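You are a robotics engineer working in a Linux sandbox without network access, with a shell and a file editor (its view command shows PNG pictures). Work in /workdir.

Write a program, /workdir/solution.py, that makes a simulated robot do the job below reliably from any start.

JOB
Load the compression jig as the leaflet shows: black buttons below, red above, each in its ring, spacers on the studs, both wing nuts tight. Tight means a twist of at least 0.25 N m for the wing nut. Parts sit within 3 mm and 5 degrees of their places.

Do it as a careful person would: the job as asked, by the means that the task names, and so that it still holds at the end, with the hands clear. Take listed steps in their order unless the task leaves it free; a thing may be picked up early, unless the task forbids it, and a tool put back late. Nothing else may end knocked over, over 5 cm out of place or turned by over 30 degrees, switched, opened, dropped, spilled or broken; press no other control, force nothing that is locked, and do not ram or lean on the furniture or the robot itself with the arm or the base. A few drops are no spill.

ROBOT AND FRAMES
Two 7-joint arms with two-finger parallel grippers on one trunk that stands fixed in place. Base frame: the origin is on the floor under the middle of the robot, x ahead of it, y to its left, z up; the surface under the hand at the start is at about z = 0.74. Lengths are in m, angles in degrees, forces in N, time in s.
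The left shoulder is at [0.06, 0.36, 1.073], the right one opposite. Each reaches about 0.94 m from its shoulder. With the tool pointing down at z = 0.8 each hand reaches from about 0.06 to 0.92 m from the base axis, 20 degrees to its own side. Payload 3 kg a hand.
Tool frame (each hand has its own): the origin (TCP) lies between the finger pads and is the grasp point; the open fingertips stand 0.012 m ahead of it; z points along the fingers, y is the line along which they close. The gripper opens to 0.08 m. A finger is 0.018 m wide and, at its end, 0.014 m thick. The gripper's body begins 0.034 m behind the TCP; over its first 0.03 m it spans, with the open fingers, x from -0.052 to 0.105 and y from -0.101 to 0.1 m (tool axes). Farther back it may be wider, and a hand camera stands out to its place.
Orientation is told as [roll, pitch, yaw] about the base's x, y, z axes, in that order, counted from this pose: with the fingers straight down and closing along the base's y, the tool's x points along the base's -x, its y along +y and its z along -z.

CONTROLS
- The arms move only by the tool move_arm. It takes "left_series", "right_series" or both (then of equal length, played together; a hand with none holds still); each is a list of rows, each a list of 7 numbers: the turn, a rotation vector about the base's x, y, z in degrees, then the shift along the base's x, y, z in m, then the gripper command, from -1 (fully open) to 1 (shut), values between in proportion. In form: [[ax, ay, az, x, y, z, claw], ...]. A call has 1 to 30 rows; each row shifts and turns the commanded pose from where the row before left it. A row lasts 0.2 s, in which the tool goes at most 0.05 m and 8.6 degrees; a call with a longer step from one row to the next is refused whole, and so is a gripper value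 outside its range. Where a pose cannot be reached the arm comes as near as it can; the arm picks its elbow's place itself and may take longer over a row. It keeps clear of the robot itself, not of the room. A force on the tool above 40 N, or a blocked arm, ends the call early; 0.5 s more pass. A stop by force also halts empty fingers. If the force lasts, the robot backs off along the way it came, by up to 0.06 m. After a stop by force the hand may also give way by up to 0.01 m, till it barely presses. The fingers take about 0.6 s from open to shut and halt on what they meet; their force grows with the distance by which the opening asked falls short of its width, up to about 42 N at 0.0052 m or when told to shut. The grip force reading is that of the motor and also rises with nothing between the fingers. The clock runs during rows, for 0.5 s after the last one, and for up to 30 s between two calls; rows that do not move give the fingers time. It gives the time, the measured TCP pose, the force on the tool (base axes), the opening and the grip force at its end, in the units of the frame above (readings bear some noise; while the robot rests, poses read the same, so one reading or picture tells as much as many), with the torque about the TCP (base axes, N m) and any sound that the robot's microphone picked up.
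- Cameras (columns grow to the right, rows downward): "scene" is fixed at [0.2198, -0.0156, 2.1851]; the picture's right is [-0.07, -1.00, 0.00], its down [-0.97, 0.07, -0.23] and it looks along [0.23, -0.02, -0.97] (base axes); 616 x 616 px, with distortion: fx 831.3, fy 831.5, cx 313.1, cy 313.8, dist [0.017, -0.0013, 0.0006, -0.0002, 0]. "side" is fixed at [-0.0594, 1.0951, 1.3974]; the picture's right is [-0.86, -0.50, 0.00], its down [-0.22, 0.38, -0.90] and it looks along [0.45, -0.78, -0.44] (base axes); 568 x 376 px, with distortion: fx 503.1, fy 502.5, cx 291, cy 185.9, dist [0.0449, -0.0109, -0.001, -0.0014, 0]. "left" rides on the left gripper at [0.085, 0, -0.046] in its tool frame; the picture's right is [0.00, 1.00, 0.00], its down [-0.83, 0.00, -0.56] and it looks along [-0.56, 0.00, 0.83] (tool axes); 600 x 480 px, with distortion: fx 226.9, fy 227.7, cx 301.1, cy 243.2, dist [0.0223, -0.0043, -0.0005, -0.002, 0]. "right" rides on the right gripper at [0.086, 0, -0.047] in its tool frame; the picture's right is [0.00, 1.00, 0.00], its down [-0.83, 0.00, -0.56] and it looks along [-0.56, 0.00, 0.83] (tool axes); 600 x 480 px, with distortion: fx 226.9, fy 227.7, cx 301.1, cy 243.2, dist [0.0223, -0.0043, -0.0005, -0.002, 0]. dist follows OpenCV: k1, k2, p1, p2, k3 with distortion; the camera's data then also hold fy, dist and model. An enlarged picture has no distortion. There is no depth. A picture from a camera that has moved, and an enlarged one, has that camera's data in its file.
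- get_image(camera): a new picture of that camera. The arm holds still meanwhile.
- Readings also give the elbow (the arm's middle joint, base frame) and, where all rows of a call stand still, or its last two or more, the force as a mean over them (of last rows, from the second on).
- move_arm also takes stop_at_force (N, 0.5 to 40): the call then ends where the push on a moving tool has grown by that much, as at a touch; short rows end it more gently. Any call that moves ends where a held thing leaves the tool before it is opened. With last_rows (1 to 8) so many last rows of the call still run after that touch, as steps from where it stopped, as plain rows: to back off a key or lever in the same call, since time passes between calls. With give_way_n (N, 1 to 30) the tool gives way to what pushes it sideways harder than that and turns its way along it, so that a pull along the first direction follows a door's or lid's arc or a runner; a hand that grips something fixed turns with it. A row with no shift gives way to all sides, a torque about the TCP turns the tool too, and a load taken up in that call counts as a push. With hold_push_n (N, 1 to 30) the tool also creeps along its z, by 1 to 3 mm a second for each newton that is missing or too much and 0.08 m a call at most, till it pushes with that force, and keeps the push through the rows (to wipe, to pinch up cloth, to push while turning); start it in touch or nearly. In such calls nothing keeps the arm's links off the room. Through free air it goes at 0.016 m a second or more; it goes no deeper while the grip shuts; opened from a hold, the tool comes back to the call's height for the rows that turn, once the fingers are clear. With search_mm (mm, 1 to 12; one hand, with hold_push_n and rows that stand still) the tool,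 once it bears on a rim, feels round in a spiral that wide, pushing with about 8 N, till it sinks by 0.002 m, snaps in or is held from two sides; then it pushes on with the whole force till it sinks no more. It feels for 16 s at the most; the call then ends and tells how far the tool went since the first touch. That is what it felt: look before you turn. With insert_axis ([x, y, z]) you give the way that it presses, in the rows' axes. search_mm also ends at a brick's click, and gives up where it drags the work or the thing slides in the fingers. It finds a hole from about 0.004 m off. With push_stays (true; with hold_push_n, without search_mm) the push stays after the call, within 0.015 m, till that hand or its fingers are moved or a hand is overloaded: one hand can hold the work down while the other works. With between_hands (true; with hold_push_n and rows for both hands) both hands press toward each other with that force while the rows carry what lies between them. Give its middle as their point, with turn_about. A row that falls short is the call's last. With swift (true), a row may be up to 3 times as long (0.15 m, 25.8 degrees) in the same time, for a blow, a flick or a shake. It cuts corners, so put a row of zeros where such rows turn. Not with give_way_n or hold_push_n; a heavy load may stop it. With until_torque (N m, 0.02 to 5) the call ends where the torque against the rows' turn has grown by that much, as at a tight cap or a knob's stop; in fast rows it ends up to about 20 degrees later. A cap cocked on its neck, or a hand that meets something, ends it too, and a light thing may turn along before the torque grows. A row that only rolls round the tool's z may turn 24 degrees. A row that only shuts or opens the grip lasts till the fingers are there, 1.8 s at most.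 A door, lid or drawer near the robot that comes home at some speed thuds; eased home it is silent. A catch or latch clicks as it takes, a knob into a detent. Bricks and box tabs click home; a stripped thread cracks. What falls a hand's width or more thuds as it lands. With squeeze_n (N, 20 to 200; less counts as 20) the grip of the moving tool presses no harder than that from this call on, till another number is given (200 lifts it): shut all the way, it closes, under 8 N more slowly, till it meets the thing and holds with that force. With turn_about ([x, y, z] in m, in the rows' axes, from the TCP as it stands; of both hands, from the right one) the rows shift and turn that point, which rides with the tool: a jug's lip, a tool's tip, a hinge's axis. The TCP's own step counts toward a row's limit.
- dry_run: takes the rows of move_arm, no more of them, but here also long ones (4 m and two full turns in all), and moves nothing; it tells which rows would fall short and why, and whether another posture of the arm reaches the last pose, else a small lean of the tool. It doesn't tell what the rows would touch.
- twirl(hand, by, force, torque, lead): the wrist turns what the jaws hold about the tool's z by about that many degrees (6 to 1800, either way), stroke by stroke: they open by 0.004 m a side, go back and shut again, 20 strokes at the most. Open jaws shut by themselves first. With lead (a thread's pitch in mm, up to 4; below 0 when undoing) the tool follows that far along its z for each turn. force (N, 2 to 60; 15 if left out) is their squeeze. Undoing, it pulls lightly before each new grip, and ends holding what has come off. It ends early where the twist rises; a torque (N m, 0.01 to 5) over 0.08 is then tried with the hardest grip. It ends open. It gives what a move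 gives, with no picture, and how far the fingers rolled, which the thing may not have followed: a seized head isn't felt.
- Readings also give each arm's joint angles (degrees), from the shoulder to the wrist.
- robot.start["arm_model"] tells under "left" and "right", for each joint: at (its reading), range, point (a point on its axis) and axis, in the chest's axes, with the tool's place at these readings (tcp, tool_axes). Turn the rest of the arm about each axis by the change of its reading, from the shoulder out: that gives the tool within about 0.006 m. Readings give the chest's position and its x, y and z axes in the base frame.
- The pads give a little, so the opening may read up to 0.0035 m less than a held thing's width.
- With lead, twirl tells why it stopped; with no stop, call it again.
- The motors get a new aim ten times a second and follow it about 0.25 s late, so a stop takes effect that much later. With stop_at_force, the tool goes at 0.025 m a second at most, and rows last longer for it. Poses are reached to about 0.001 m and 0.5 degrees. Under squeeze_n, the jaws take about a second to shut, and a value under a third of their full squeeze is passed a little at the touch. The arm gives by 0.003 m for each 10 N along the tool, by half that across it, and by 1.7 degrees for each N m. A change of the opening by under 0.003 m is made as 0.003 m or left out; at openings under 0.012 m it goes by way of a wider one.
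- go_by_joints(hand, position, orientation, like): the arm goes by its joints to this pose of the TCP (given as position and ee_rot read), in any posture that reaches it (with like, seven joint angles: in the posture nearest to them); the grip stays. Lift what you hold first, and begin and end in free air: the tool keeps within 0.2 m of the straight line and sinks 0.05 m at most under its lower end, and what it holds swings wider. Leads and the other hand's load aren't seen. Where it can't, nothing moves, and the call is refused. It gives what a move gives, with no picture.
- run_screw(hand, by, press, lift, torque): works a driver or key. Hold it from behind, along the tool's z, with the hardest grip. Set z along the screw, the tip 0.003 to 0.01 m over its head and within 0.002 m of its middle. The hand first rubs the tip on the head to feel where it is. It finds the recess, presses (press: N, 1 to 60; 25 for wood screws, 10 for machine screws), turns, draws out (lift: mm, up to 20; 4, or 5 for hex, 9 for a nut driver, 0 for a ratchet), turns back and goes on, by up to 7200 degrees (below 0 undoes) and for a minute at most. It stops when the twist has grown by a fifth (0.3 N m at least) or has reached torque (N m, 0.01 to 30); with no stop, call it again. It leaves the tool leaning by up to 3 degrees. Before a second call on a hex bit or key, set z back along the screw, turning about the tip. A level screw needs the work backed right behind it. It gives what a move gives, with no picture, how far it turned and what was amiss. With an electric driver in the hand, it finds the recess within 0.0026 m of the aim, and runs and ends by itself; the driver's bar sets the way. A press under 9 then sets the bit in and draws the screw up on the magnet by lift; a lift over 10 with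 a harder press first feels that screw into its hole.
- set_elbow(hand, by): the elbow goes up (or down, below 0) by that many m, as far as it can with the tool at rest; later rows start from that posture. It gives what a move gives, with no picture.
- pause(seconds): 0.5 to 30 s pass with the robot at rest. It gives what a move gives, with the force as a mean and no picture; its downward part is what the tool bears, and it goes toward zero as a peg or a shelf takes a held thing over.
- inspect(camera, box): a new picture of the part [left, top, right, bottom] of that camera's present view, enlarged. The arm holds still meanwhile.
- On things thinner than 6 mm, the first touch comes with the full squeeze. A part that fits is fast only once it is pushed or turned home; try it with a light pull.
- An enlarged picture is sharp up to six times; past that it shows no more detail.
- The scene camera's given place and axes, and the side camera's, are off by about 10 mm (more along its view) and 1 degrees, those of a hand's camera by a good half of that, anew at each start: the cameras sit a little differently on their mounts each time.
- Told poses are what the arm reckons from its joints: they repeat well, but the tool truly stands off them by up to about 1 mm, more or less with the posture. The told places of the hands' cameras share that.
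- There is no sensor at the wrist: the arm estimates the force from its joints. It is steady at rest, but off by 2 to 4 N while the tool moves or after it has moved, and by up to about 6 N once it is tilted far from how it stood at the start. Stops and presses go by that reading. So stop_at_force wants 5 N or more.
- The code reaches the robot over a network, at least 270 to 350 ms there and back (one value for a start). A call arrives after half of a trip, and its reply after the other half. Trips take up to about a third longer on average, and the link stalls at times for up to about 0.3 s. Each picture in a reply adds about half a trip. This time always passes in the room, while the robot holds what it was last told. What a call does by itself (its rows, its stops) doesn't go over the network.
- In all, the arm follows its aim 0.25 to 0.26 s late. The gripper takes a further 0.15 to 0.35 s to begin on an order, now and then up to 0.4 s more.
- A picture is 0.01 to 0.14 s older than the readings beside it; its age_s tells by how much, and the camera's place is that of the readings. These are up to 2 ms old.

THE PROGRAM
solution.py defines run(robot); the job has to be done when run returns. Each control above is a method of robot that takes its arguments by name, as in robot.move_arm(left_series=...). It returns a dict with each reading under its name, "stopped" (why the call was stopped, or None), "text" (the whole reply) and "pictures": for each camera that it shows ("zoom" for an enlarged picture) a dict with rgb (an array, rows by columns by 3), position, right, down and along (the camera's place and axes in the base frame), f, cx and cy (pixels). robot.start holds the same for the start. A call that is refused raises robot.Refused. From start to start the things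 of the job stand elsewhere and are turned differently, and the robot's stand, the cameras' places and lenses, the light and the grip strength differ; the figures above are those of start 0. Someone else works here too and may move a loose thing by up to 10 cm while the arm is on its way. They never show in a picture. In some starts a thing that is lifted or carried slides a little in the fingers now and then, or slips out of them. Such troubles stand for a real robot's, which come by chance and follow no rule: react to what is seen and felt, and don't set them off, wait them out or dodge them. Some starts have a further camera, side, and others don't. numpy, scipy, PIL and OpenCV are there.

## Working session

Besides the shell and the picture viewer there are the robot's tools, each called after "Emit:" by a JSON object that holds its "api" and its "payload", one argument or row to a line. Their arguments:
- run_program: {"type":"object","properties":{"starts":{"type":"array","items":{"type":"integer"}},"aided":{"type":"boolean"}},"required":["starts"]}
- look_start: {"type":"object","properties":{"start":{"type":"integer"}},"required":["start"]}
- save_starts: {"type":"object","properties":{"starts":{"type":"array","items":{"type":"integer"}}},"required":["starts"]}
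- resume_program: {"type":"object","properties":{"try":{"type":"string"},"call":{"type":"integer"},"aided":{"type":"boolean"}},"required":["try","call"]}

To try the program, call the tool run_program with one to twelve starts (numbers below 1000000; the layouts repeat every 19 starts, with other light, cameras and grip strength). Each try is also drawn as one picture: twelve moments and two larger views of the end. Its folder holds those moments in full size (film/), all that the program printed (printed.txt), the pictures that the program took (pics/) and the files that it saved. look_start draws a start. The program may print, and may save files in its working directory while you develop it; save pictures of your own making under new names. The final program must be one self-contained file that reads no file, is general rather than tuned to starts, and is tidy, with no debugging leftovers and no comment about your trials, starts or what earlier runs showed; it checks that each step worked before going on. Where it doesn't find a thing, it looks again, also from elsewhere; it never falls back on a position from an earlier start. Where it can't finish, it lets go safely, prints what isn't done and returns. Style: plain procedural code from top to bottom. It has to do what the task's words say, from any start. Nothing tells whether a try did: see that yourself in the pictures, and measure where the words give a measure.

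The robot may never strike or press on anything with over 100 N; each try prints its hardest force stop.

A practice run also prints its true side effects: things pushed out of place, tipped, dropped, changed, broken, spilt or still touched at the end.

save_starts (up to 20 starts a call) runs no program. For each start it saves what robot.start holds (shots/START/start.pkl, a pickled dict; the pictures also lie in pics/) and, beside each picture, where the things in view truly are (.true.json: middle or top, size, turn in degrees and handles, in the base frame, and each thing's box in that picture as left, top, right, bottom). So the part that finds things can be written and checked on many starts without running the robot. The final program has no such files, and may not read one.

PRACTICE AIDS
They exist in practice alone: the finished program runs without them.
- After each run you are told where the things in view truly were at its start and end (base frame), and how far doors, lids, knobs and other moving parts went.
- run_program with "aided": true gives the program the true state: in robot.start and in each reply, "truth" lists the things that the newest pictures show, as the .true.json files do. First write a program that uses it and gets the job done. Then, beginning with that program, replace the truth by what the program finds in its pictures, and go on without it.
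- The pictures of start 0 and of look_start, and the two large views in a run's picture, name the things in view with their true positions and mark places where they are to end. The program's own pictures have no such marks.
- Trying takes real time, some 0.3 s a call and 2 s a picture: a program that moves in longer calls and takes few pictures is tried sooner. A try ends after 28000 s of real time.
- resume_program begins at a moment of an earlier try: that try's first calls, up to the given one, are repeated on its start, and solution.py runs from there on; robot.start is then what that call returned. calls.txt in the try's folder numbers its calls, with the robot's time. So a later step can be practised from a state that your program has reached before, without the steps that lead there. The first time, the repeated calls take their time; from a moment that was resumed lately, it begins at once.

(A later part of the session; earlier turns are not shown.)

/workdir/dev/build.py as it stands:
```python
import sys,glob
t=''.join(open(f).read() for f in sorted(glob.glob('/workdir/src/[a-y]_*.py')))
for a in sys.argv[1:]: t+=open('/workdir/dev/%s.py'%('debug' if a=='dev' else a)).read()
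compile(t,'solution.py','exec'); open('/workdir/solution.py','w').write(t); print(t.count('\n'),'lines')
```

Emit:
{"api": "run_program", "payload": {
  "starts": [0,19,1,39,6,25,4,23,3,22],
  "aided": true
}}

```text
start 0: the program ran to its end; ended at 770 s after 377 calls; force stops 0; side effects: none; picture: runs/050_start0/film.png
truly, at the start (base frame, m): compression jig middle [0.568, 0.0, 0.776], turned -90.0 degrees; spacer ring middle [0.652, 0.491, 0.745], turned -90.0 degrees; spacer ring middle [0.471, 0.454, 0.745], turned 112.0 degrees; rubber button middle [0.476, -0.139, 0.746], turned 69.0 degrees; rubber button middle [0.443, 0.035, 0.746], turned 162.0 degrees; rubber button middle [0.564, -0.408, 0.746], turned -111.0 degrees; middle plate middle [0.554, 0.252, 0.758], turned -108.0 degrees; spacer ring middle [0.436, 0.317, 0.745], turned -177.0 degrees; spacer ring middle [0.698, 0.102, 0.745], turned -150.0 degrees; rubber button middle [0.705, 0.053, 0.746], turned 174.0 degrees; rubber button middle [0.624, -0.404, 0.746], turned 157.0 degrees; rubber button middle [0.653, -0.019, 0.746], turned 79.0 degrees; top plate middle [0.63, 0.228, 0.758], turned -108.0 degrees; wing nut middle [0.481, -0.205, 0.75], turned -50.0 degrees; wing nut middle [0.655, -0.102, 0.75], turned 50.0 degrees; plate rest middle [0.592, 0.24, 0.747], turned -108.0 degrees
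truly, at the end (base frame, m): compression jig middle [0.578, 0.001, 0.776], turned -116.0 degrees; spacer ring middle [0.652, 0.491, 0.745], turned -90.0 degrees; spacer ring middle [0.471, 0.454, 0.745], turned 112.0 degrees; rubber button middle [0.476, -0.139, 0.746], turned 69.0 degrees; rubber button middle [0.443, 0.035, 0.746], turned 162.0 degrees; rubber button middle [0.564, -0.408, 0.746], turned -111.0 degrees; middle plate middle [0.554, 0.252, 0.758], turned -108.0 degrees; spacer ring middle [0.436, 0.317, 0.745], turned -177.0 degrees; spacer ring middle [0.698, 0.102, 0.745], turned -150.0 degrees; rubber button middle [0.705, 0.053, 0.746], turned 174.0 degrees; rubber button middle [0.624, -0.404, 0.746], turned 157.0 degrees; rubber button middle [0.653, -0.019, 0.746], turned 79.0 degrees; top plate middle [0.63, 0.228, 0.758], turned -108.0 degrees; wing nut middle [0.607, 0.062, 0.81], turned -26.0 degrees; wing nut middle [0.549, -0.059, 0.809], turned 155.0 degrees
The jig is loaded and both wing nuts are tight.

start 19: the program ran to its end; ended at 660 s after 343 calls; force stops 0; side effects: none; picture: runs/050_start19/film.png
truly, at the start (base frame, m): compression jig middle [0.568, 0.0, 0.776], turned -90.0 degrees; spacer ring middle [0.652, 0.491, 0.745], turned -90.0 degrees; spacer ring middle [0.471, 0.454, 0.745], turned 112.0 degrees; rubber button middle [0.476, -0.139, 0.746], turned 69.0 degrees; rubber button middle [0.443, 0.035, 0.746], turned 162.0 degrees; rubber button middle [0.564, -0.408, 0.746], turned -111.0 degrees; middle plate middle [0.554, 0.252, 0.758], turned -108.0 degrees; spacer ring middle [0.436, 0.317, 0.745], turned -177.0 degrees; spacer ring middle [0.698, 0.102, 0.745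], turned -150.0 degrees; rubber button middle [0.705, 0.053, 0.746], turned 174.0 degrees; rubber button middle [0.624, -0.404, 0.746], turned 157.0 degrees; rubber button middle [0.653, -0.019, 0.746], turned 79.0 degrees; top plate middle [0.63, 0.228, 0.758], turned -108.0 degrees; wing nut middle [0.481, -0.205, 0.75], turned -50.0 degrees; wing nut middle [0.655, -0.102, 0.75], turned 50.0 degrees; plate rest middle [0.592, 0.24, 0.747], turned -108.0 degrees
truly, at the end (base frame, m): compression jig middle [0.557, 0.0, 0.776], turned -106.0 degrees; spacer ring middle [0.652, 0.491, 0.745], turned -90.0 degrees; spacer ring middle [0.471, 0.454, 0.745], turned 112.0 degrees; rubber button middle [0.476, -0.139, 0.746], turned 69.0 degrees; rubber button middle [0.443, 0.035, 0.746], turned 162.0 degrees; rubber button middle [0.564, -0.408, 0.746], turned -111.0 degrees; middle plate middle [0.554, 0.252, 0.758], turned -108.0 degrees; spacer ring middle [0.436, 0.317, 0.745], turned -177.0 degrees; spacer ring middle [0.698, 0.102, 0.745], turned -150.0 degrees; rubber button middle [0.705, 0.053, 0.746], turned 174.0 degrees; rubber button middle [0.624, -0.404, 0.746], turned 157.0 degrees; rubber button middle [0.653, -0.019, 0.746], turned 79.0 degrees; top plate middle [0.63, 0.228, 0.758], turned -108.0 degrees; wing nut middle [0.576, 0.065, 0.81], turned -1.0 degrees; wing nut middle [0.539, -0.064, 0.809], turned 179.0 degrees
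The jig is loaded and both wing nuts are tight.

start 1: the program ran to its end; ended at 668 s after 325 calls; force stops 0; side effects: none; picture: runs/050_start1/film.png
truly, at the start (base frame, m): compression jig middle [0.642, 0.038, 0.776], turned -1.0 degrees; spacer ring middle [0.768, 0.348, 0.745], turned 55.0 degrees; spacer ring middle [0.685, 0.293, 0.745], turned -141.0 degrees; rubber button middle [0.735, -0.187, 0.746], turned 22.0 degrees; rubber button middle [0.712, -0.131, 0.746], turned 56.0 degrees; rubber button middle [0.724, -0.464, 0.746], turned -52.0 degrees; middle plate middle [0.768, 0.211, 0.758], turned -106.0 degrees; spacer ring middle [0.878, 0.436, 0.745], turned 120.0 degrees; spacer ring middle [0.612, 0.355, 0.745], turned -124.0 degrees; rubber button middle [0.64, -0.278, 0.746], turned -111.0 degrees; rubber button middle [0.768, -0.097, 0.746], turned -54.0 degrees; rubber button middle [0.859, 0.055, 0.746], turned -73.0 degrees; top plate middle [0.844, 0.189, 0.758], turned -106.0 degrees; wing nut middle [0.84, -0.333, 0.75], turned 64.0 degrees; wing nut middle [0.834, -0.106, 0.75], turned -15.0 degrees; plate rest middle [0.806, 0.2, 0.747], turned -106.0 degrees
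truly, at the end (base frame, m): compression jig middle [0.592, -0.028, 0.776], turned -76.0 degrees; spacer ring middle [0.768, 0.348, 0.745], turned 55.0 degrees; spacer ring middle [0.685, 0.293, 0.745], turned -141.0 degrees; rubber button middle [0.735, -0.187, 0.746], turned 22.0 degrees; rubber button middle [0.712, -0.131, 0.746], turned 56.0 degrees; rubber button middle [0.724, -0.464, 0.746], turned -52.0 degrees; middle plate middle [0.768, 0.211, 0.758], turned -106.0 degrees; spacer ring middle [0.878, 0.436, 0.745], turned 120.0 degrees; spacer ring middle [0.612, 0.355, 0.745], turned -124.0 degrees; rubber button middle [0.64, -0.278, 0.746], turned -111.0 degrees; rubber button middle [0.768, -0.097, 0.746], turned -54.0 degrees; rubber button middle [0.859, 0.055, 0.746], turned -73.0 degrees; top plate middle [0.844, 0.189, 0.758], turned -106.0 degrees; wing nut middle [0.608, -0.093, 0.811], turned -114.0 degrees; wing nut middle [0.576, 0.037, 0.81], turned 74.0 degrees
The jig is loaded and both wing nuts are tight.

start 39: the program ran to its end; ended at 809 s after 411 calls; force stops 0; side effects: none; picture: runs/050_start39/film.png
truly, at the start (base frame, m): compression jig middle [0.642, 0.038, 0.776], turned -1.0 degrees; spacer ring middle [0.768, 0.348, 0.745], turned 55.0 degrees; spacer ring middle [0.685, 0.293, 0.745], turned -141.0 degrees; rubber button middle [0.735, -0.187, 0.746], turned 22.0 degrees; rubber button middle [0.712, -0.131, 0.746], turned 56.0 degrees; rubber button middle [0.724, -0.464, 0.746], turned -52.0 degrees; middle plate middle [0.768, 0.211, 0.758], turned -106.0 degrees; spacer ring middle [0.878, 0.436, 0.745], turned 120.0 degrees; spacer ring middle [0.612, 0.355, 0.745],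 turned -124.0 degrees; rubber button middle [0.64, -0.278, 0.746], turned -111.0 degrees; rubber button middle [0.768, -0.097, 0.746], turned -54.0 degrees; rubber button middle [0.859, 0.055, 0.746], turned -73.0 degrees; top plate middle [0.844, 0.189, 0.758], turned -106.0 degrees; wing nut middle [0.84, -0.333, 0.75], turned 64.0 degrees; wing nut middle [0.834, -0.106, 0.75], turned -15.0 degrees; plate rest middle [0.806, 0.2, 0.747], turned -106.0 degrees
truly, at the end (base frame, m): compression jig middle [0.636, 0.027, 0.776], turned -35.0 degrees; spacer ring middle [0.768, 0.348, 0.745], turned 55.0 degrees; spacer ring middle [0.685, 0.293, 0.745], turned -141.0 degrees; rubber button middle [0.735, -0.187, 0.746], turned 22.0 degrees; rubber button middle [0.712, -0.131, 0.746], turned 56.0 degrees; rubber button middle [0.724, -0.464, 0.746], turned -52.0 degrees; middle plate middle [0.768, 0.211, 0.758], turned -106.0 degrees; spacer ring middle [0.878, 0.436, 0.745], turned 120.0 degrees; spacer ring middle [0.612, 0.355, 0.745], turned -124.0 degrees; rubber button middle [0.64, -0.278, 0.746], turned -111.0 degrees; rubber button middle [0.768, -0.097, 0.746], turned -54.0 degrees; rubber button middle [0.859, 0.055, 0.746], turned -73.0 degrees; top plate middle [0.844, 0.189, 0.758], turned -106.0 degrees; wing nut middle [0.691, -0.011, 0.809], turned 116.0 degrees; wing nut middle [0.581, 0.065, 0.81], turned 116.0 degrees
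The jig is loaded and both wing nuts are tight.

start 6: the program ran to its end; ended at 704 s after 372 calls; force stops 0; side effects: none; picture: runs/050_start6/film.png
truly, at the start (base frame, m): compression jig middle [0.547, -0.058, 0.776], turned -77.0 degrees; spacer ring middle [0.726, 0.055, 0.745], turned 59.0 degrees; spacer ring middle [0.464, 0.054, 0.745], turned -180.0 degrees; rubber button middle [0.633, -0.167, 0.746], turned 6.0 degrees; rubber button middle [0.624, -0.355, 0.746], turned -89.0 degrees; rubber button middle [0.354, -0.198, 0.746], turned -15.0 degrees; middle plate middle [0.552, 0.173, 0.758], turned -91.0 degrees; spacer ring middle [0.434, 0.261, 0.745], turned 40.0 degrees; spacer ring middle [0.759, 0.216, 0.745], turned 26.0 degrees; rubber button middle [0.444, -0.352, 0.746], turned -73.0 degrees; rubber button middle [0.481, -0.262, 0.746], turned -82.0 degrees; rubber button middle [0.577, -0.392, 0.746], turned 180.0 degrees; top plate middle [0.632, 0.172, 0.758], turned -91.0 degrees; wing nut middle [0.57, -0.331, 0.75], turned -137.0 degrees; wing nut middle [0.583, -0.249, 0.75], turned 91.0 degrees; plate rest middle [0.592, 0.172, 0.747], turned -91.0 degrees
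truly, at the end (base frame, m): compression jig middle [0.542, -0.057, 0.776], turned -98.0 degrees; spacer ring middle [0.726, 0.055, 0.745], turned 59.0 degrees; spacer ring middle [0.464, 0.054, 0.745], turned -180.0 degrees; rubber button middle [0.633, -0.167, 0.746], turned 6.0 degrees; rubber button middle [0.624, -0.355, 0.746], turned -89.0 degrees; rubber button middle [0.354, -0.198, 0.746], turned -15.0 degrees; middle plate middle [0.552, 0.173, 0.758], turned -91.0 degrees; spacer ring middle [0.434, 0.261, 0.745], turned 40.0 degrees; spacer ring middle [0.759, 0.216, 0.745], turned 26.0 degrees; rubber button middle [0.444, -0.352, 0.746], turned -73.0 degrees; rubber button middle [0.481, -0.262, 0.746], turned -82.0 degrees; rubber button middle [0.577, -0.392, 0.746], turned 180.0 degrees; top plate middle [0.632, 0.172, 0.758], turned -91.0 degrees; wing nut middle [0.551, 0.01, 0.81], turned -99.0 degrees; wing nut middle [0.532, -0.123, 0.809], turned 66.0 degrees
The jig is loaded and both wing nuts are tight.

start 25: the program ran to its end; ended at 773 s after 395 calls; force stops 0; side effects: none; picture: runs/050_start25/film.png
truly, at the start (base frame, m): compression jig middle [0.547, -0.058, 0.776], turned -77.0 degrees; spacer ring middle [0.726, 0.055, 0.745], turned 59.0 degrees; spacer ring middle [0.464, 0.054, 0.745], turned -180.0 degrees; rubber button middle [0.633, -0.167, 0.746], turned 6.0 degrees; rubber button middle [0.624, -0.355, 0.746], turned -89.0 degrees; rubber button middle [0.354, -0.198, 0.746], turned -15.0 degrees; middle plate middle [0.552, 0.173, 0.758], turned -91.0 degrees; spacer ring middle [0.434, 0.261, 0.745], turned 40.0 degrees; spacer ring middle [0.759, 0.216, 0.745], turned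 26.0 degrees; rubber button middle [0.444, -0.352, 0.746], turned -73.0 degrees; rubber button middle [0.481, -0.262, 0.746], turned -82.0 degrees; rubber button middle [0.577, -0.392, 0.746], turned 180.0 degrees; top plate middle [0.632, 0.172, 0.758], turned -91.0 degrees; wing nut middle [0.57, -0.331, 0.75], turned -137.0 degrees; wing nut middle [0.583, -0.249, 0.75], turned 91.0 degrees; plate rest middle [0.592, 0.172, 0.747], turned -91.0 degrees
truly, at the end (base frame, m): compression jig middle [0.541, -0.051, 0.776], turned -110.0 degrees; spacer ring middle [0.726, 0.055, 0.745], turned 59.0 degrees; spacer ring middle [0.464, 0.054, 0.745], turned -180.0 degrees; rubber button middle [0.633, -0.167, 0.746], turned 6.0 degrees; rubber button middle [0.624, -0.355, 0.746], turned -89.0 degrees; rubber button middle [0.354, -0.198, 0.746], turned -15.0 degrees; middle plate middle [0.552, 0.173, 0.758], turned -91.0 degrees; spacer ring middle [0.434, 0.261, 0.745], turned 40.0 degrees; spacer ring middle [0.759, 0.216, 0.745], turned 26.0 degrees; rubber button middle [0.444, -0.352, 0.746], turned -73.0 degrees; rubber button middle [0.481, -0.262, 0.746], turned -82.0 degrees; rubber button middle [0.577, -0.392, 0.746], turned 180.0 degrees; top plate middle [0.632, 0.172, 0.758], turned -91.0 degrees; wing nut middle [0.563, 0.012, 0.81], turned -94.0 degrees; wing nut middle [0.518, -0.114, 0.809], turned 69.0 degrees
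The jig is loaded and both wing nuts are tight.

start 4: the program ran to its end; ended at 814 s after 403 calls; force stops 0; side effects: none; picture: runs/050_start4/film.png
truly, at the start (base frame, m): compression jig middle [0.518, 0.0, 0.776], turned -90.0 degrees; spacer ring middle [0.603, 0.417, 0.745], turned -44.0 degrees; spacer ring middle [0.65, 0.332, 0.745], turned 156.0 degrees; rubber button middle [0.588, -0.215, 0.746], turned -1.0 degrees; rubber button middle [0.397, -0.364, 0.746], turned -14.0 degrees; rubber button middle [0.658, 0.011, 0.746], turned -37.0 degrees; middle plate middle [0.466, 0.279, 0.758], turned -114.0 degrees; spacer ring middle [0.653, 0.404, 0.745], turned -12.0 degrees; spacer ring middle [0.411, 0.027, 0.745], turned 107.0 degrees; rubber button middle [0.45, -0.104, 0.746], turned -104.0 degrees; rubber button middle [0.584, -0.378, 0.746], turned -173.0 degrees; rubber button middle [0.404, -0.299, 0.746], turned 51.0 degrees; top plate middle [0.539, 0.247, 0.758], turned -114.0 degrees; wing nut middle [0.628, -0.271, 0.75], turned -62.0 degrees; wing nut middle [0.385, -0.048, 0.75], turned 88.0 degrees; plate rest middle [0.502, 0.263, 0.747], turned -114.0 degrees
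truly, at the end (base frame, m): compression jig middle [0.504, 0.011, 0.776], turned -128.0 degrees; spacer ring middle [0.603, 0.417, 0.745], turned -44.0 degrees; spacer ring middle [0.65, 0.332, 0.745], turned 156.0 degrees; rubber button middle [0.588, -0.215, 0.746], turned -1.0 degrees; rubber button middle [0.397, -0.364, 0.746], turned -14.0 degrees; rubber button middle [0.658, 0.011, 0.746], turned -37.0 degrees; middle plate middle [0.466, 0.279, 0.758], turned -114.0 degrees; spacer ring middle [0.653, 0.404, 0.745], turned -12.0 degrees; spacer ring middle [0.411, 0.027, 0.745], turned 107.0 degrees; rubber button middle [0.45, -0.104, 0.746], turned -104.0 degrees; rubber button middle [0.584, -0.378, 0.746], turned -173.0 degrees; rubber button middle [0.404, -0.299, 0.746], turned 51.0 degrees; top plate middle [0.539, 0.247, 0.758], turned -114.0 degrees; wing nut middle [0.544, 0.064, 0.81], turned -39.0 degrees; wing nut middle [0.463, -0.042, 0.809], turned 127.0 degrees
The jig is loaded and both wing nuts are tight.

start 23: the program ran to its end; ended at 697 s after 351 calls; force stops 0; side effects: none; picture: runs/050_start23/film.png
truly, at the start (base frame, m): compression jig middle [0.518, 0.0, 0.776], turned -90.0 degrees; spacer ring middle [0.603, 0.417, 0.745], turned -44.0 degrees; spacer ring middle [0.65, 0.332, 0.745], turned 156.0 degrees; rubber button middle [0.587, -0.215, 0.746], turned -1.0 degrees; rubber button middle [0.397, -0.364, 0.746], turned -14.0 degrees; rubber button middle [0.658, 0.011, 0.746], turned -37.0 degrees; middle plate middle [0.466, 0.279, 0.758], turned -114.0 degrees; spacer ring middle [0.653, 0.404, 0.745], turned -12.0 degrees; spacer ring middle [0.411, 0.027, 0.745], turned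 107.0 degrees; rubber button middle [0.45, -0.104, 0.746], turned -104.0 degrees; rubber button middle [0.584, -0.378, 0.746], turned -173.0 degrees; rubber button middle [0.404, -0.299, 0.746], turned 51.0 degrees; top plate middle [0.539, 0.247, 0.758], turned -114.0 degrees; wing nut middle [0.628, -0.271, 0.75], turned -62.0 degrees; wing nut middle [0.385, -0.048, 0.75], turned 88.0 degrees; plate rest middle [0.502, 0.263, 0.747], turned -114.0 degrees
truly, at the end (base frame, m): compression jig middle [0.521, 0.0, 0.776], turned -111.0 degrees; spacer ring middle [0.603, 0.417, 0.745], turned -44.0 degrees; spacer ring middle [0.65, 0.332, 0.745], turned 156.0 degrees; rubber button middle [0.587, -0.215, 0.746], turned -1.0 degrees; rubber button middle [0.397, -0.364, 0.746], turned -14.0 degrees; rubber button middle [0.658, 0.011, 0.746], turned -37.0 degrees; middle plate middle [0.466, 0.279, 0.758], turned -114.0 degrees; spacer ring middle [0.653, 0.404, 0.745], turned -12.0 degrees; spacer ring middle [0.411, 0.027, 0.745], turned 107.0 degrees; rubber button middle [0.45, -0.104, 0.746], turned -104.0 degrees; rubber button middle [0.584, -0.378, 0.746], turned -173.0 degrees; rubber button middle [0.404, -0.299, 0.746], turned 51.0 degrees; top plate middle [0.539, 0.247, 0.758], turned -114.0 degrees; wing nut middle [0.544, 0.063, 0.81], turned -6.0 degrees; wing nut middle [0.497, -0.062, 0.809], turned 159.0 degrees
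The jig is loaded and both wing nuts are tight.

start 3: the program ran to its end; ended at 778 s after 407 calls; force stops 0; side effects: none; picture: runs/050_start3/film.png
truly, at the start (base frame, m): compression jig middle [0.505, -0.008, 0.776], turned 10.0 degrees; spacer ring middle [0.688, 0.057, 0.745], turned 95.0 degrees; spacer ring middle [0.652, 0.431, 0.745], turned -94.0 degrees; rubber button middle [0.485, 0.087, 0.746], turned -164.0 degrees; rubber button middle [0.538, -0.341, 0.746], turned 172.0 degrees; rubber button middle [0.376, -0.159, 0.746], turned -152.0 degrees; middle plate middle [0.548, 0.183, 0.758], turned -89.0 degrees; spacer ring middle [0.396, 0.386, 0.745], turned -49.0 degrees; spacer ring middle [0.492, 0.349, 0.745], turned -35.0 degrees; rubber button middle [0.607, -0.163, 0.746], turned -5.0 degrees; rubber button middle [0.602, -0.385, 0.746], turned -102.0 degrees; rubber button middle [0.519, -0.487, 0.746], turned 159.0 degrees; top plate middle [0.628, 0.185, 0.758], turned -89.0 degrees; wing nut middle [0.671, -0.176, 0.75], turned 0.0 degrees; wing nut middle [0.496, -0.171, 0.75], turned -128.0 degrees; plate rest middle [0.588, 0.184, 0.747], turned -89.0 degrees
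truly, at the end (base frame, m): compression jig middle [0.512, -0.007, 0.776], turned -21.0 degrees; spacer ring middle [0.688, 0.057, 0.745], turned 95.0 degrees; spacer ring middle [0.652, 0.431, 0.745], turned -94.0 degrees; rubber button middle [0.485, 0.087, 0.746], turned -164.0 degrees; rubber button middle [0.538, -0.341, 0.746], turned 172.0 degrees; rubber button middle [0.376, -0.159, 0.746], turned -152.0 degrees; middle plate middle [0.548, 0.183, 0.758], turned -89.0 degrees; spacer ring middle [0.396, 0.386, 0.745], turned -49.0 degrees; spacer ring middle [0.492, 0.349, 0.745], turned -35.0 degrees; rubber button middle [0.607, -0.163, 0.746], turned -5.0 degrees; rubber button middle [0.602, -0.385, 0.746], turned -102.0 degrees; rubber button middle [0.519, -0.487, 0.746], turned 159.0 degrees; top plate middle [0.628, 0.185, 0.758], turned -89.0 degrees; wing nut middle [0.574, -0.032, 0.809], turned 113.0 degrees; wing nut middle [0.45, 0.017, 0.81], turned -64.0 degrees
The jig is loaded and both wing nuts are tight.

start 22: the program ran to its end; ended at 868 s after 433 calls; force stops 0; side effects: none; picture: runs/050_start22/film.png
truly, at the start (base frame, m): compression jig middle [0.505, -0.008, 0.776], turned 10.0 degrees; spacer ring middle [0.688, 0.057, 0.745], turned 95.0 degrees; spacer ring middle [0.652, 0.431, 0.745], turned -94.0 degrees; rubber button middle [0.485, 0.087, 0.746], turned -164.0 degrees; rubber button middle [0.538, -0.341, 0.746], turned 172.0 degrees; rubber button middle [0.376, -0.159, 0.746], turned -152.0 degrees; middle plate middle [0.548, 0.183, 0.758], turned -89.0 degrees; spacer ring middle [0.396, 0.386, 0.745], turned -49.0 degrees; spacer ring middle [0.492, 0.349, 0.745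], turned -35.0 degrees; rubber button middle [0.607, -0.163, 0.746], turned -5.0 degrees; rubber button middle [0.602, -0.385, 0.746], turned -102.0 degrees; rubber button middle [0.519, -0.487, 0.746], turned 159.0 degrees; top plate middle [0.628, 0.185, 0.758], turned -89.0 degrees; wing nut middle [0.671, -0.176, 0.75], turned 0.0 degrees; wing nut middle [0.496, -0.171, 0.75], turned -128.0 degrees; plate rest middle [0.588, 0.184, 0.747], turned -89.0 degrees
truly, at the end (base frame, m): compression jig middle [0.506, -0.021, 0.776], turned -23.0 degrees; spacer ring middle [0.688, 0.057, 0.745], turned 95.0 degrees; spacer ring middle [0.652, 0.431, 0.745], turned -94.0 degrees; rubber button middle [0.485, 0.087, 0.746], turned -164.0 degrees; rubber button middle [0.538, -0.341, 0.746], turned 172.0 degrees; rubber button middle [0.376, -0.159, 0.746], turned -152.0 degrees; middle plate middle [0.548, 0.183, 0.758], turned -89.0 degrees; spacer ring middle [0.396, 0.386, 0.745], turned -49.0 degrees; spacer ring middle [0.492, 0.349, 0.745], turned -35.0 degrees; rubber button middle [0.607, -0.163, 0.746], turned -5.0 degrees; rubber button middle [0.602, -0.385, 0.746], turned -102.0 degrees; rubber button middle [0.519, -0.487, 0.746], turned 159.0 degrees; top plate middle [0.628, 0.185, 0.758], turned -89.0 degrees; wing nut middle [0.567, -0.048, 0.809], turned 127.0 degrees; wing nut middle [0.444, 0.005, 0.81], turned -23.0 degrees
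The jig is loaded and both wing nuts are tight.
```

```bash
cd /workdir && python3 dev/build.py >/dev/null; cat > dev/cyc9.py <<'EOF'
import sys,glob,json,numpy as np
W=lambda a,p=360:(a+p/2)%p-p/2
for d in sorted(glob.glob('/workdir/runs/%s_start*'%sys.argv[1]),key=lambda x:(int(x.split('start')[1])%19,x)):
    R=[json.loads(l) for l in open(d+'/cyc.txt')]
    for stud in (-0.0665,0.0665):
        a=None; cmd=0; out=[]; y0=None
        for r in R:
            if abs(r['stud']-stud)>1e-3: continue
            if r['t']=='str':
                cmd+=r['turned']; out.append('[w%.1f%s]'%(r['w']*1e3,'S' if r['stop'] else '')) if r['w']>0.0165 or r['stop'] else None; continue
            if not r['nut'] or not r['jig']: continue
            y=-(r['nut'][2]-r['jig'][1])
            if r['t']=='touch':
                a=0; y0=y; cmd=0; jp=np.array(r['jig'][0]); side=np.sign((np.array(r['nut'][1])-jp)[:2]@[np.cos(np.radians(r['jig'][1])),np.sin(np.radians(r['jig'][1]))])
                out=['%s true%+d touch z%.3f tool%.1f y0 %4.0f:'%(r['nut'][0][-3:],side,r['nut'][1][2],r['hold'][2]*1e3-740,W(y0))]; continue
            if r['t']=='started': cmd+=r['turned']
            exp=a+cmd; a=exp+W(y-y0-exp,180); cmd=0
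            if a>360*4.9 or r['t']=='started': out.append('%.2f(%.1f)'%(a/360,(r['foot'] or 0)*1e3))
            last=(r['nut'][1][2],W(y))
        print(d[-10:],' '.join(out),'END z %.3f y %.0f'%last)
EOF
python3 dev/cyc9.py 050
```

```text
050_start0 nut true+1 touch z0.816 tool65.4 y0   89: 0.61(0.0) 5.12(58.5) 5.38(58.6) 5.62(58.0) 5.88(58.1) [w16.5S] 6.00(57.2) [w16.5S] 6.00(56.9) END z 0.809 y 90
050_start0 nut true-1 touch z0.817 tool65.6 y0  -90: 0.61(0.0) 5.08(60.4) 5.33(60.3) 5.58(59.6) 5.83(59.6) [w16.6S] 6.00(59.3) [w16.6S] 6.00(59.2) END z 0.810 y -90
50_start19 nut true+1 touch z0.816 tool66.4 y0   75: 0.61(0.0) 5.12(58.6) 5.37(59.4) 5.62(58.1) 5.87(59.1) [w16.7S] 6.00(57.1) [w16.5S] 6.00(57.7) END z 0.809 y 75
50_start19 nut true-1 touch z0.817 tool66.0 y0 -106: 0.61(0.0) 5.12(60.9) 5.62(60.0) 5.88(59.6) [w16.8S] 6.00(59.7) [w16.7S] 6.00(59.5) END z 0.810 y -105
050_start1 nut true-1 touch z0.817 tool66.5 y0 -150: 0.61(0.0) 5.01(60.1) 5.26(60.5) 5.51(59.3) 5.76(59.8) 6.00(58.7) [w17.3] 6.00(58.4) END z 0.810 y -150
050_start1 nut true+1 touch z0.816 tool65.4 y0 -165: 0.61(0.0) END z 0.811 y -143
50_start39 nut true-1 touch z0.817 tool66.8 y0 -151: 0.56(0.0) 5.01(59.6) 5.26(60.3) 5.51(59.3) 5.76(59.6) [w17.2] 5.97(58.6) [w16.9S] 6.00(58.2) [w16.9S] 6.00(58.6) END z 0.810 y -150
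50_start39 nut true+1 touch z0.816 tool65.3 y0 -151: 0.57(0.0) 5.02(59.7) 5.27(58.4) 5.52(59.0) 5.77(57.8) [w17.4] 5.98(58.3) [w16.9S] 6.00(58.0) [w16.9S] 6.00(58.3) END z 0.809 y -151
50_start22 nut true-1 touch z0.817 tool65.9 y0    0: 0.60(0.0) 5.10(59.5) 5.34(59.2) 5.60(59.0) 5.85(58.6) [w16.9S] 6.00(58.2) [w16.9S] 6.00(58.5) END z 0.810 y -1
50_start22 nut true+1 touch z0.816 tool65.8 y0 -150: 0.59(0.0) 5.04(59.5) 5.30(58.6) 5.55(58.8) 5.80(57.9) [w17.1S] 6.00(58.4) [w16.6S] 6.00(58.6) END z 0.809 y -150
050_start3 nut true-1 touch z0.817 tool65.6 y0   29: 0.58(0.0) 5.02(59.8) 5.27(60.3) 5.52(59.1) 5.77(59.6) 6.01(58.5) [w16.9S] 6.04(58.4) [w16.9S] 6.04(58.3) END z 0.810 y 43
050_start3 nut true+1 touch z0.816 tool65.7 y0 -135: 0.56(0.0) 5.00(59.8) 5.25(58.5) 5.50(59.2) 5.75(58.1) [w16.7] 5.97(58.5) [w16.9S] 6.00(58.5) [w16.8S] 6.00(58.6) END z 0.809 y -134
50_start23 nut true+1 touch z0.816 tool65.7 y0   90: 0.61(0.0) 5.11(58.8) 5.36(58.4) 5.61(58.1) 5.87(57.9) [w16.7S] 6.00(57.0) [w16.6S] 6.00(57.2) END z 0.809 y 90
50_start23 nut true-1 touch z0.817 tool66.9 y0 -105: 0.61(0.0) 5.11(60.5) 5.36(60.7) 5.61(59.7) 5.86(59.5) [w16.7S] 6.00(59.2) [w16.7S] 6.00(59.2) END z 0.810 y -105
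050_start4 nut true+1 touch z0.816 tool65.8 y0  105: 0.61(0.0) 5.08(58.8) 5.33(58.8) 5.58(58.2) 5.83(58.2) [w16.8S] 6.00(57.6) [w16.8S] 6.00(57.6) END z 0.809 y 105
050_start4 nut true-1 touch z0.817 tool65.9 y0  -89: 0.61(0.0) 5.08(60.7) 5.58(60.0) 5.83(59.6) [w16.8S] 6.00(59.7) [w16.8S] 6.00(59.3) END z 0.810 y -89
50_start25 nut true+1 touch z0.816 tool64.9 y0 -179: 0.46(0.0) 4.91(59.0) 5.16(58.5) 5.41(58.5) 5.66(58.0) 5.91(57.7) [w16.8S] 6.00(57.4) [w16.5S] 6.00(58.5) END z 0.809 y -179
50_start25 nut true-1 touch z0.817 tool66.6 y0  -16: 0.46(0.0) 4.92(60.6) 5.42(60.1) 5.67(60.0) 5.92(59.5) [w17.0S] 6.00(58.6) [w16.5S] 6.00(58.9) END z 0.810 y -16
050_start6 nut true+1 touch z0.816 tool65.5 y0 -165: 0.43(0.0) 5.12(58.8) 5.38(58.3) 5.63(58.0) 5.88(57.8) [w16.3S] 6.00(57.4) [w16.3S] 6.00(58.3) END z 0.809 y -164
050_start6 nut true-1 touch z0.817 tool66.4 y0    1: 0.42(0.0) 5.13(60.3) 5.38(59.7) 5.63(60.1) 5.88(59.2) [w16.3S] 6.00(58.5) [w16.7S] 6.00(58.5) END z 0.810 y 1
```

```bash
cd /workdir && python3 dev/turns.py 049 048 2>&1 | head -30; ls runs | tail -40 | tr '\n' ' '
```

```text
048_start122 touch 819.6 first 220 contact 5.45 end 5.85 | touch 819.9 first 220 contact 6.15 end 6.56
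048_start123 touch 819.0 first 220 contact 5.37 end 5.97 | touch 820.4 first 220 contact 6.06 end 6.48
048_start124 touch 820.0 first 220 contact 6.13 end 6.64 | touch 819.2 first 220 contact 5.43 end 5.93
048_start125 touch 820.2 first 220 contact 6.10 end 6.68 | touch 819.6 first 220 contact 5.29 end 5.86
048_start126 touch 820.3 first 220 contact 6.09 end 6.69 | touch 819.5 first 220 contact 5.46 end 5.99
048_start127 touch 820.0 first 220 contact 6.15 end 6.58 | touch 818.7 first 220 contact 5.41 end 5.81
048_start128 touch 819.4 first 220 contact 5.47 end 6.08 | touch 820.4 first 220 contact 6.13 end 6.80
048_start129 touch 819.2 first 220 contact 5.55 end 5.88 | touch 819.9 first 220 contact 6.08 end 6.57
048_start130 touch 820.1 first 220 contact 5.64 end 5.84 | touch 819.7 first 220 contact 6.30 end 6.54
048_start131 touch 820.0 first 220 contact 5.38 end 5.88 | touch 820.8 first 220 contact 6.15 end 6.48
048_start132 touch 819.6 first 220 contact 5.35 end 5.77 | touch 820.5 first 220 contact 6.14 end 6.65
048_start133 touch 819.3 first 220 contact 5.51 end 5.81 | touch 819.6 first 220 contact 6.05 end 6.57
049_start101 touch 819.5 first 220 contact 5.59 end 5.96 | touch 820.9 first 220 contact 6.15 end 6.58
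049_start112 touch 819.2 first 220 contact 5.35 end 5.90 | touch 820.0 first 220 contact 6.14 end 6.62
049_start118 touch 819.1 first 220 contact 5.46 end 6.13 | touch 820.2 first 220 contact 5.97 end 6.54
049_start120 touch 819.0 first 220 contact 5.52 end 5.92 | touch 819.4 first 220 contact 6.13 end 6.58
049_start121 touch 819.5 first 220 contact 5.63 end 6.08 | touch 820.3 first 220 contact 6.14 end 6.43
049_start132 touch 819.8 first 220 contact 5.31 end 5.86 | touch 820.4 first 220 contact 5.97 end 6.49
049_start139 touch 819.3 first 220 contact 5.32 end 5.78 | touch 820.4 first 220 contact 6.08 end 6.64
s/049_start8 touch 819.5 first 220 contact 5.41 end 5.93 | touch 819.9 first 220 contact 6.03 end 6.50
045_start114 045_start115 045_start116 045_start117 045_start118 045_start119 045_start120 045_start121 046_start101 047_start101 048_start122 048_start123 048_start124 048_start125 048_start126 048_start127 048_start128 048_start129 048_start130 048_start131 048_start132 048_start133 049_start101 049_start112 049_start118 049_start120 049_start121 049_start132 049_start139 049_start8 050_start0 050_start1 050_start19 050_start22 050_start23 050_start25 050_start3 050_start39 050_start4 050_start6 
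```

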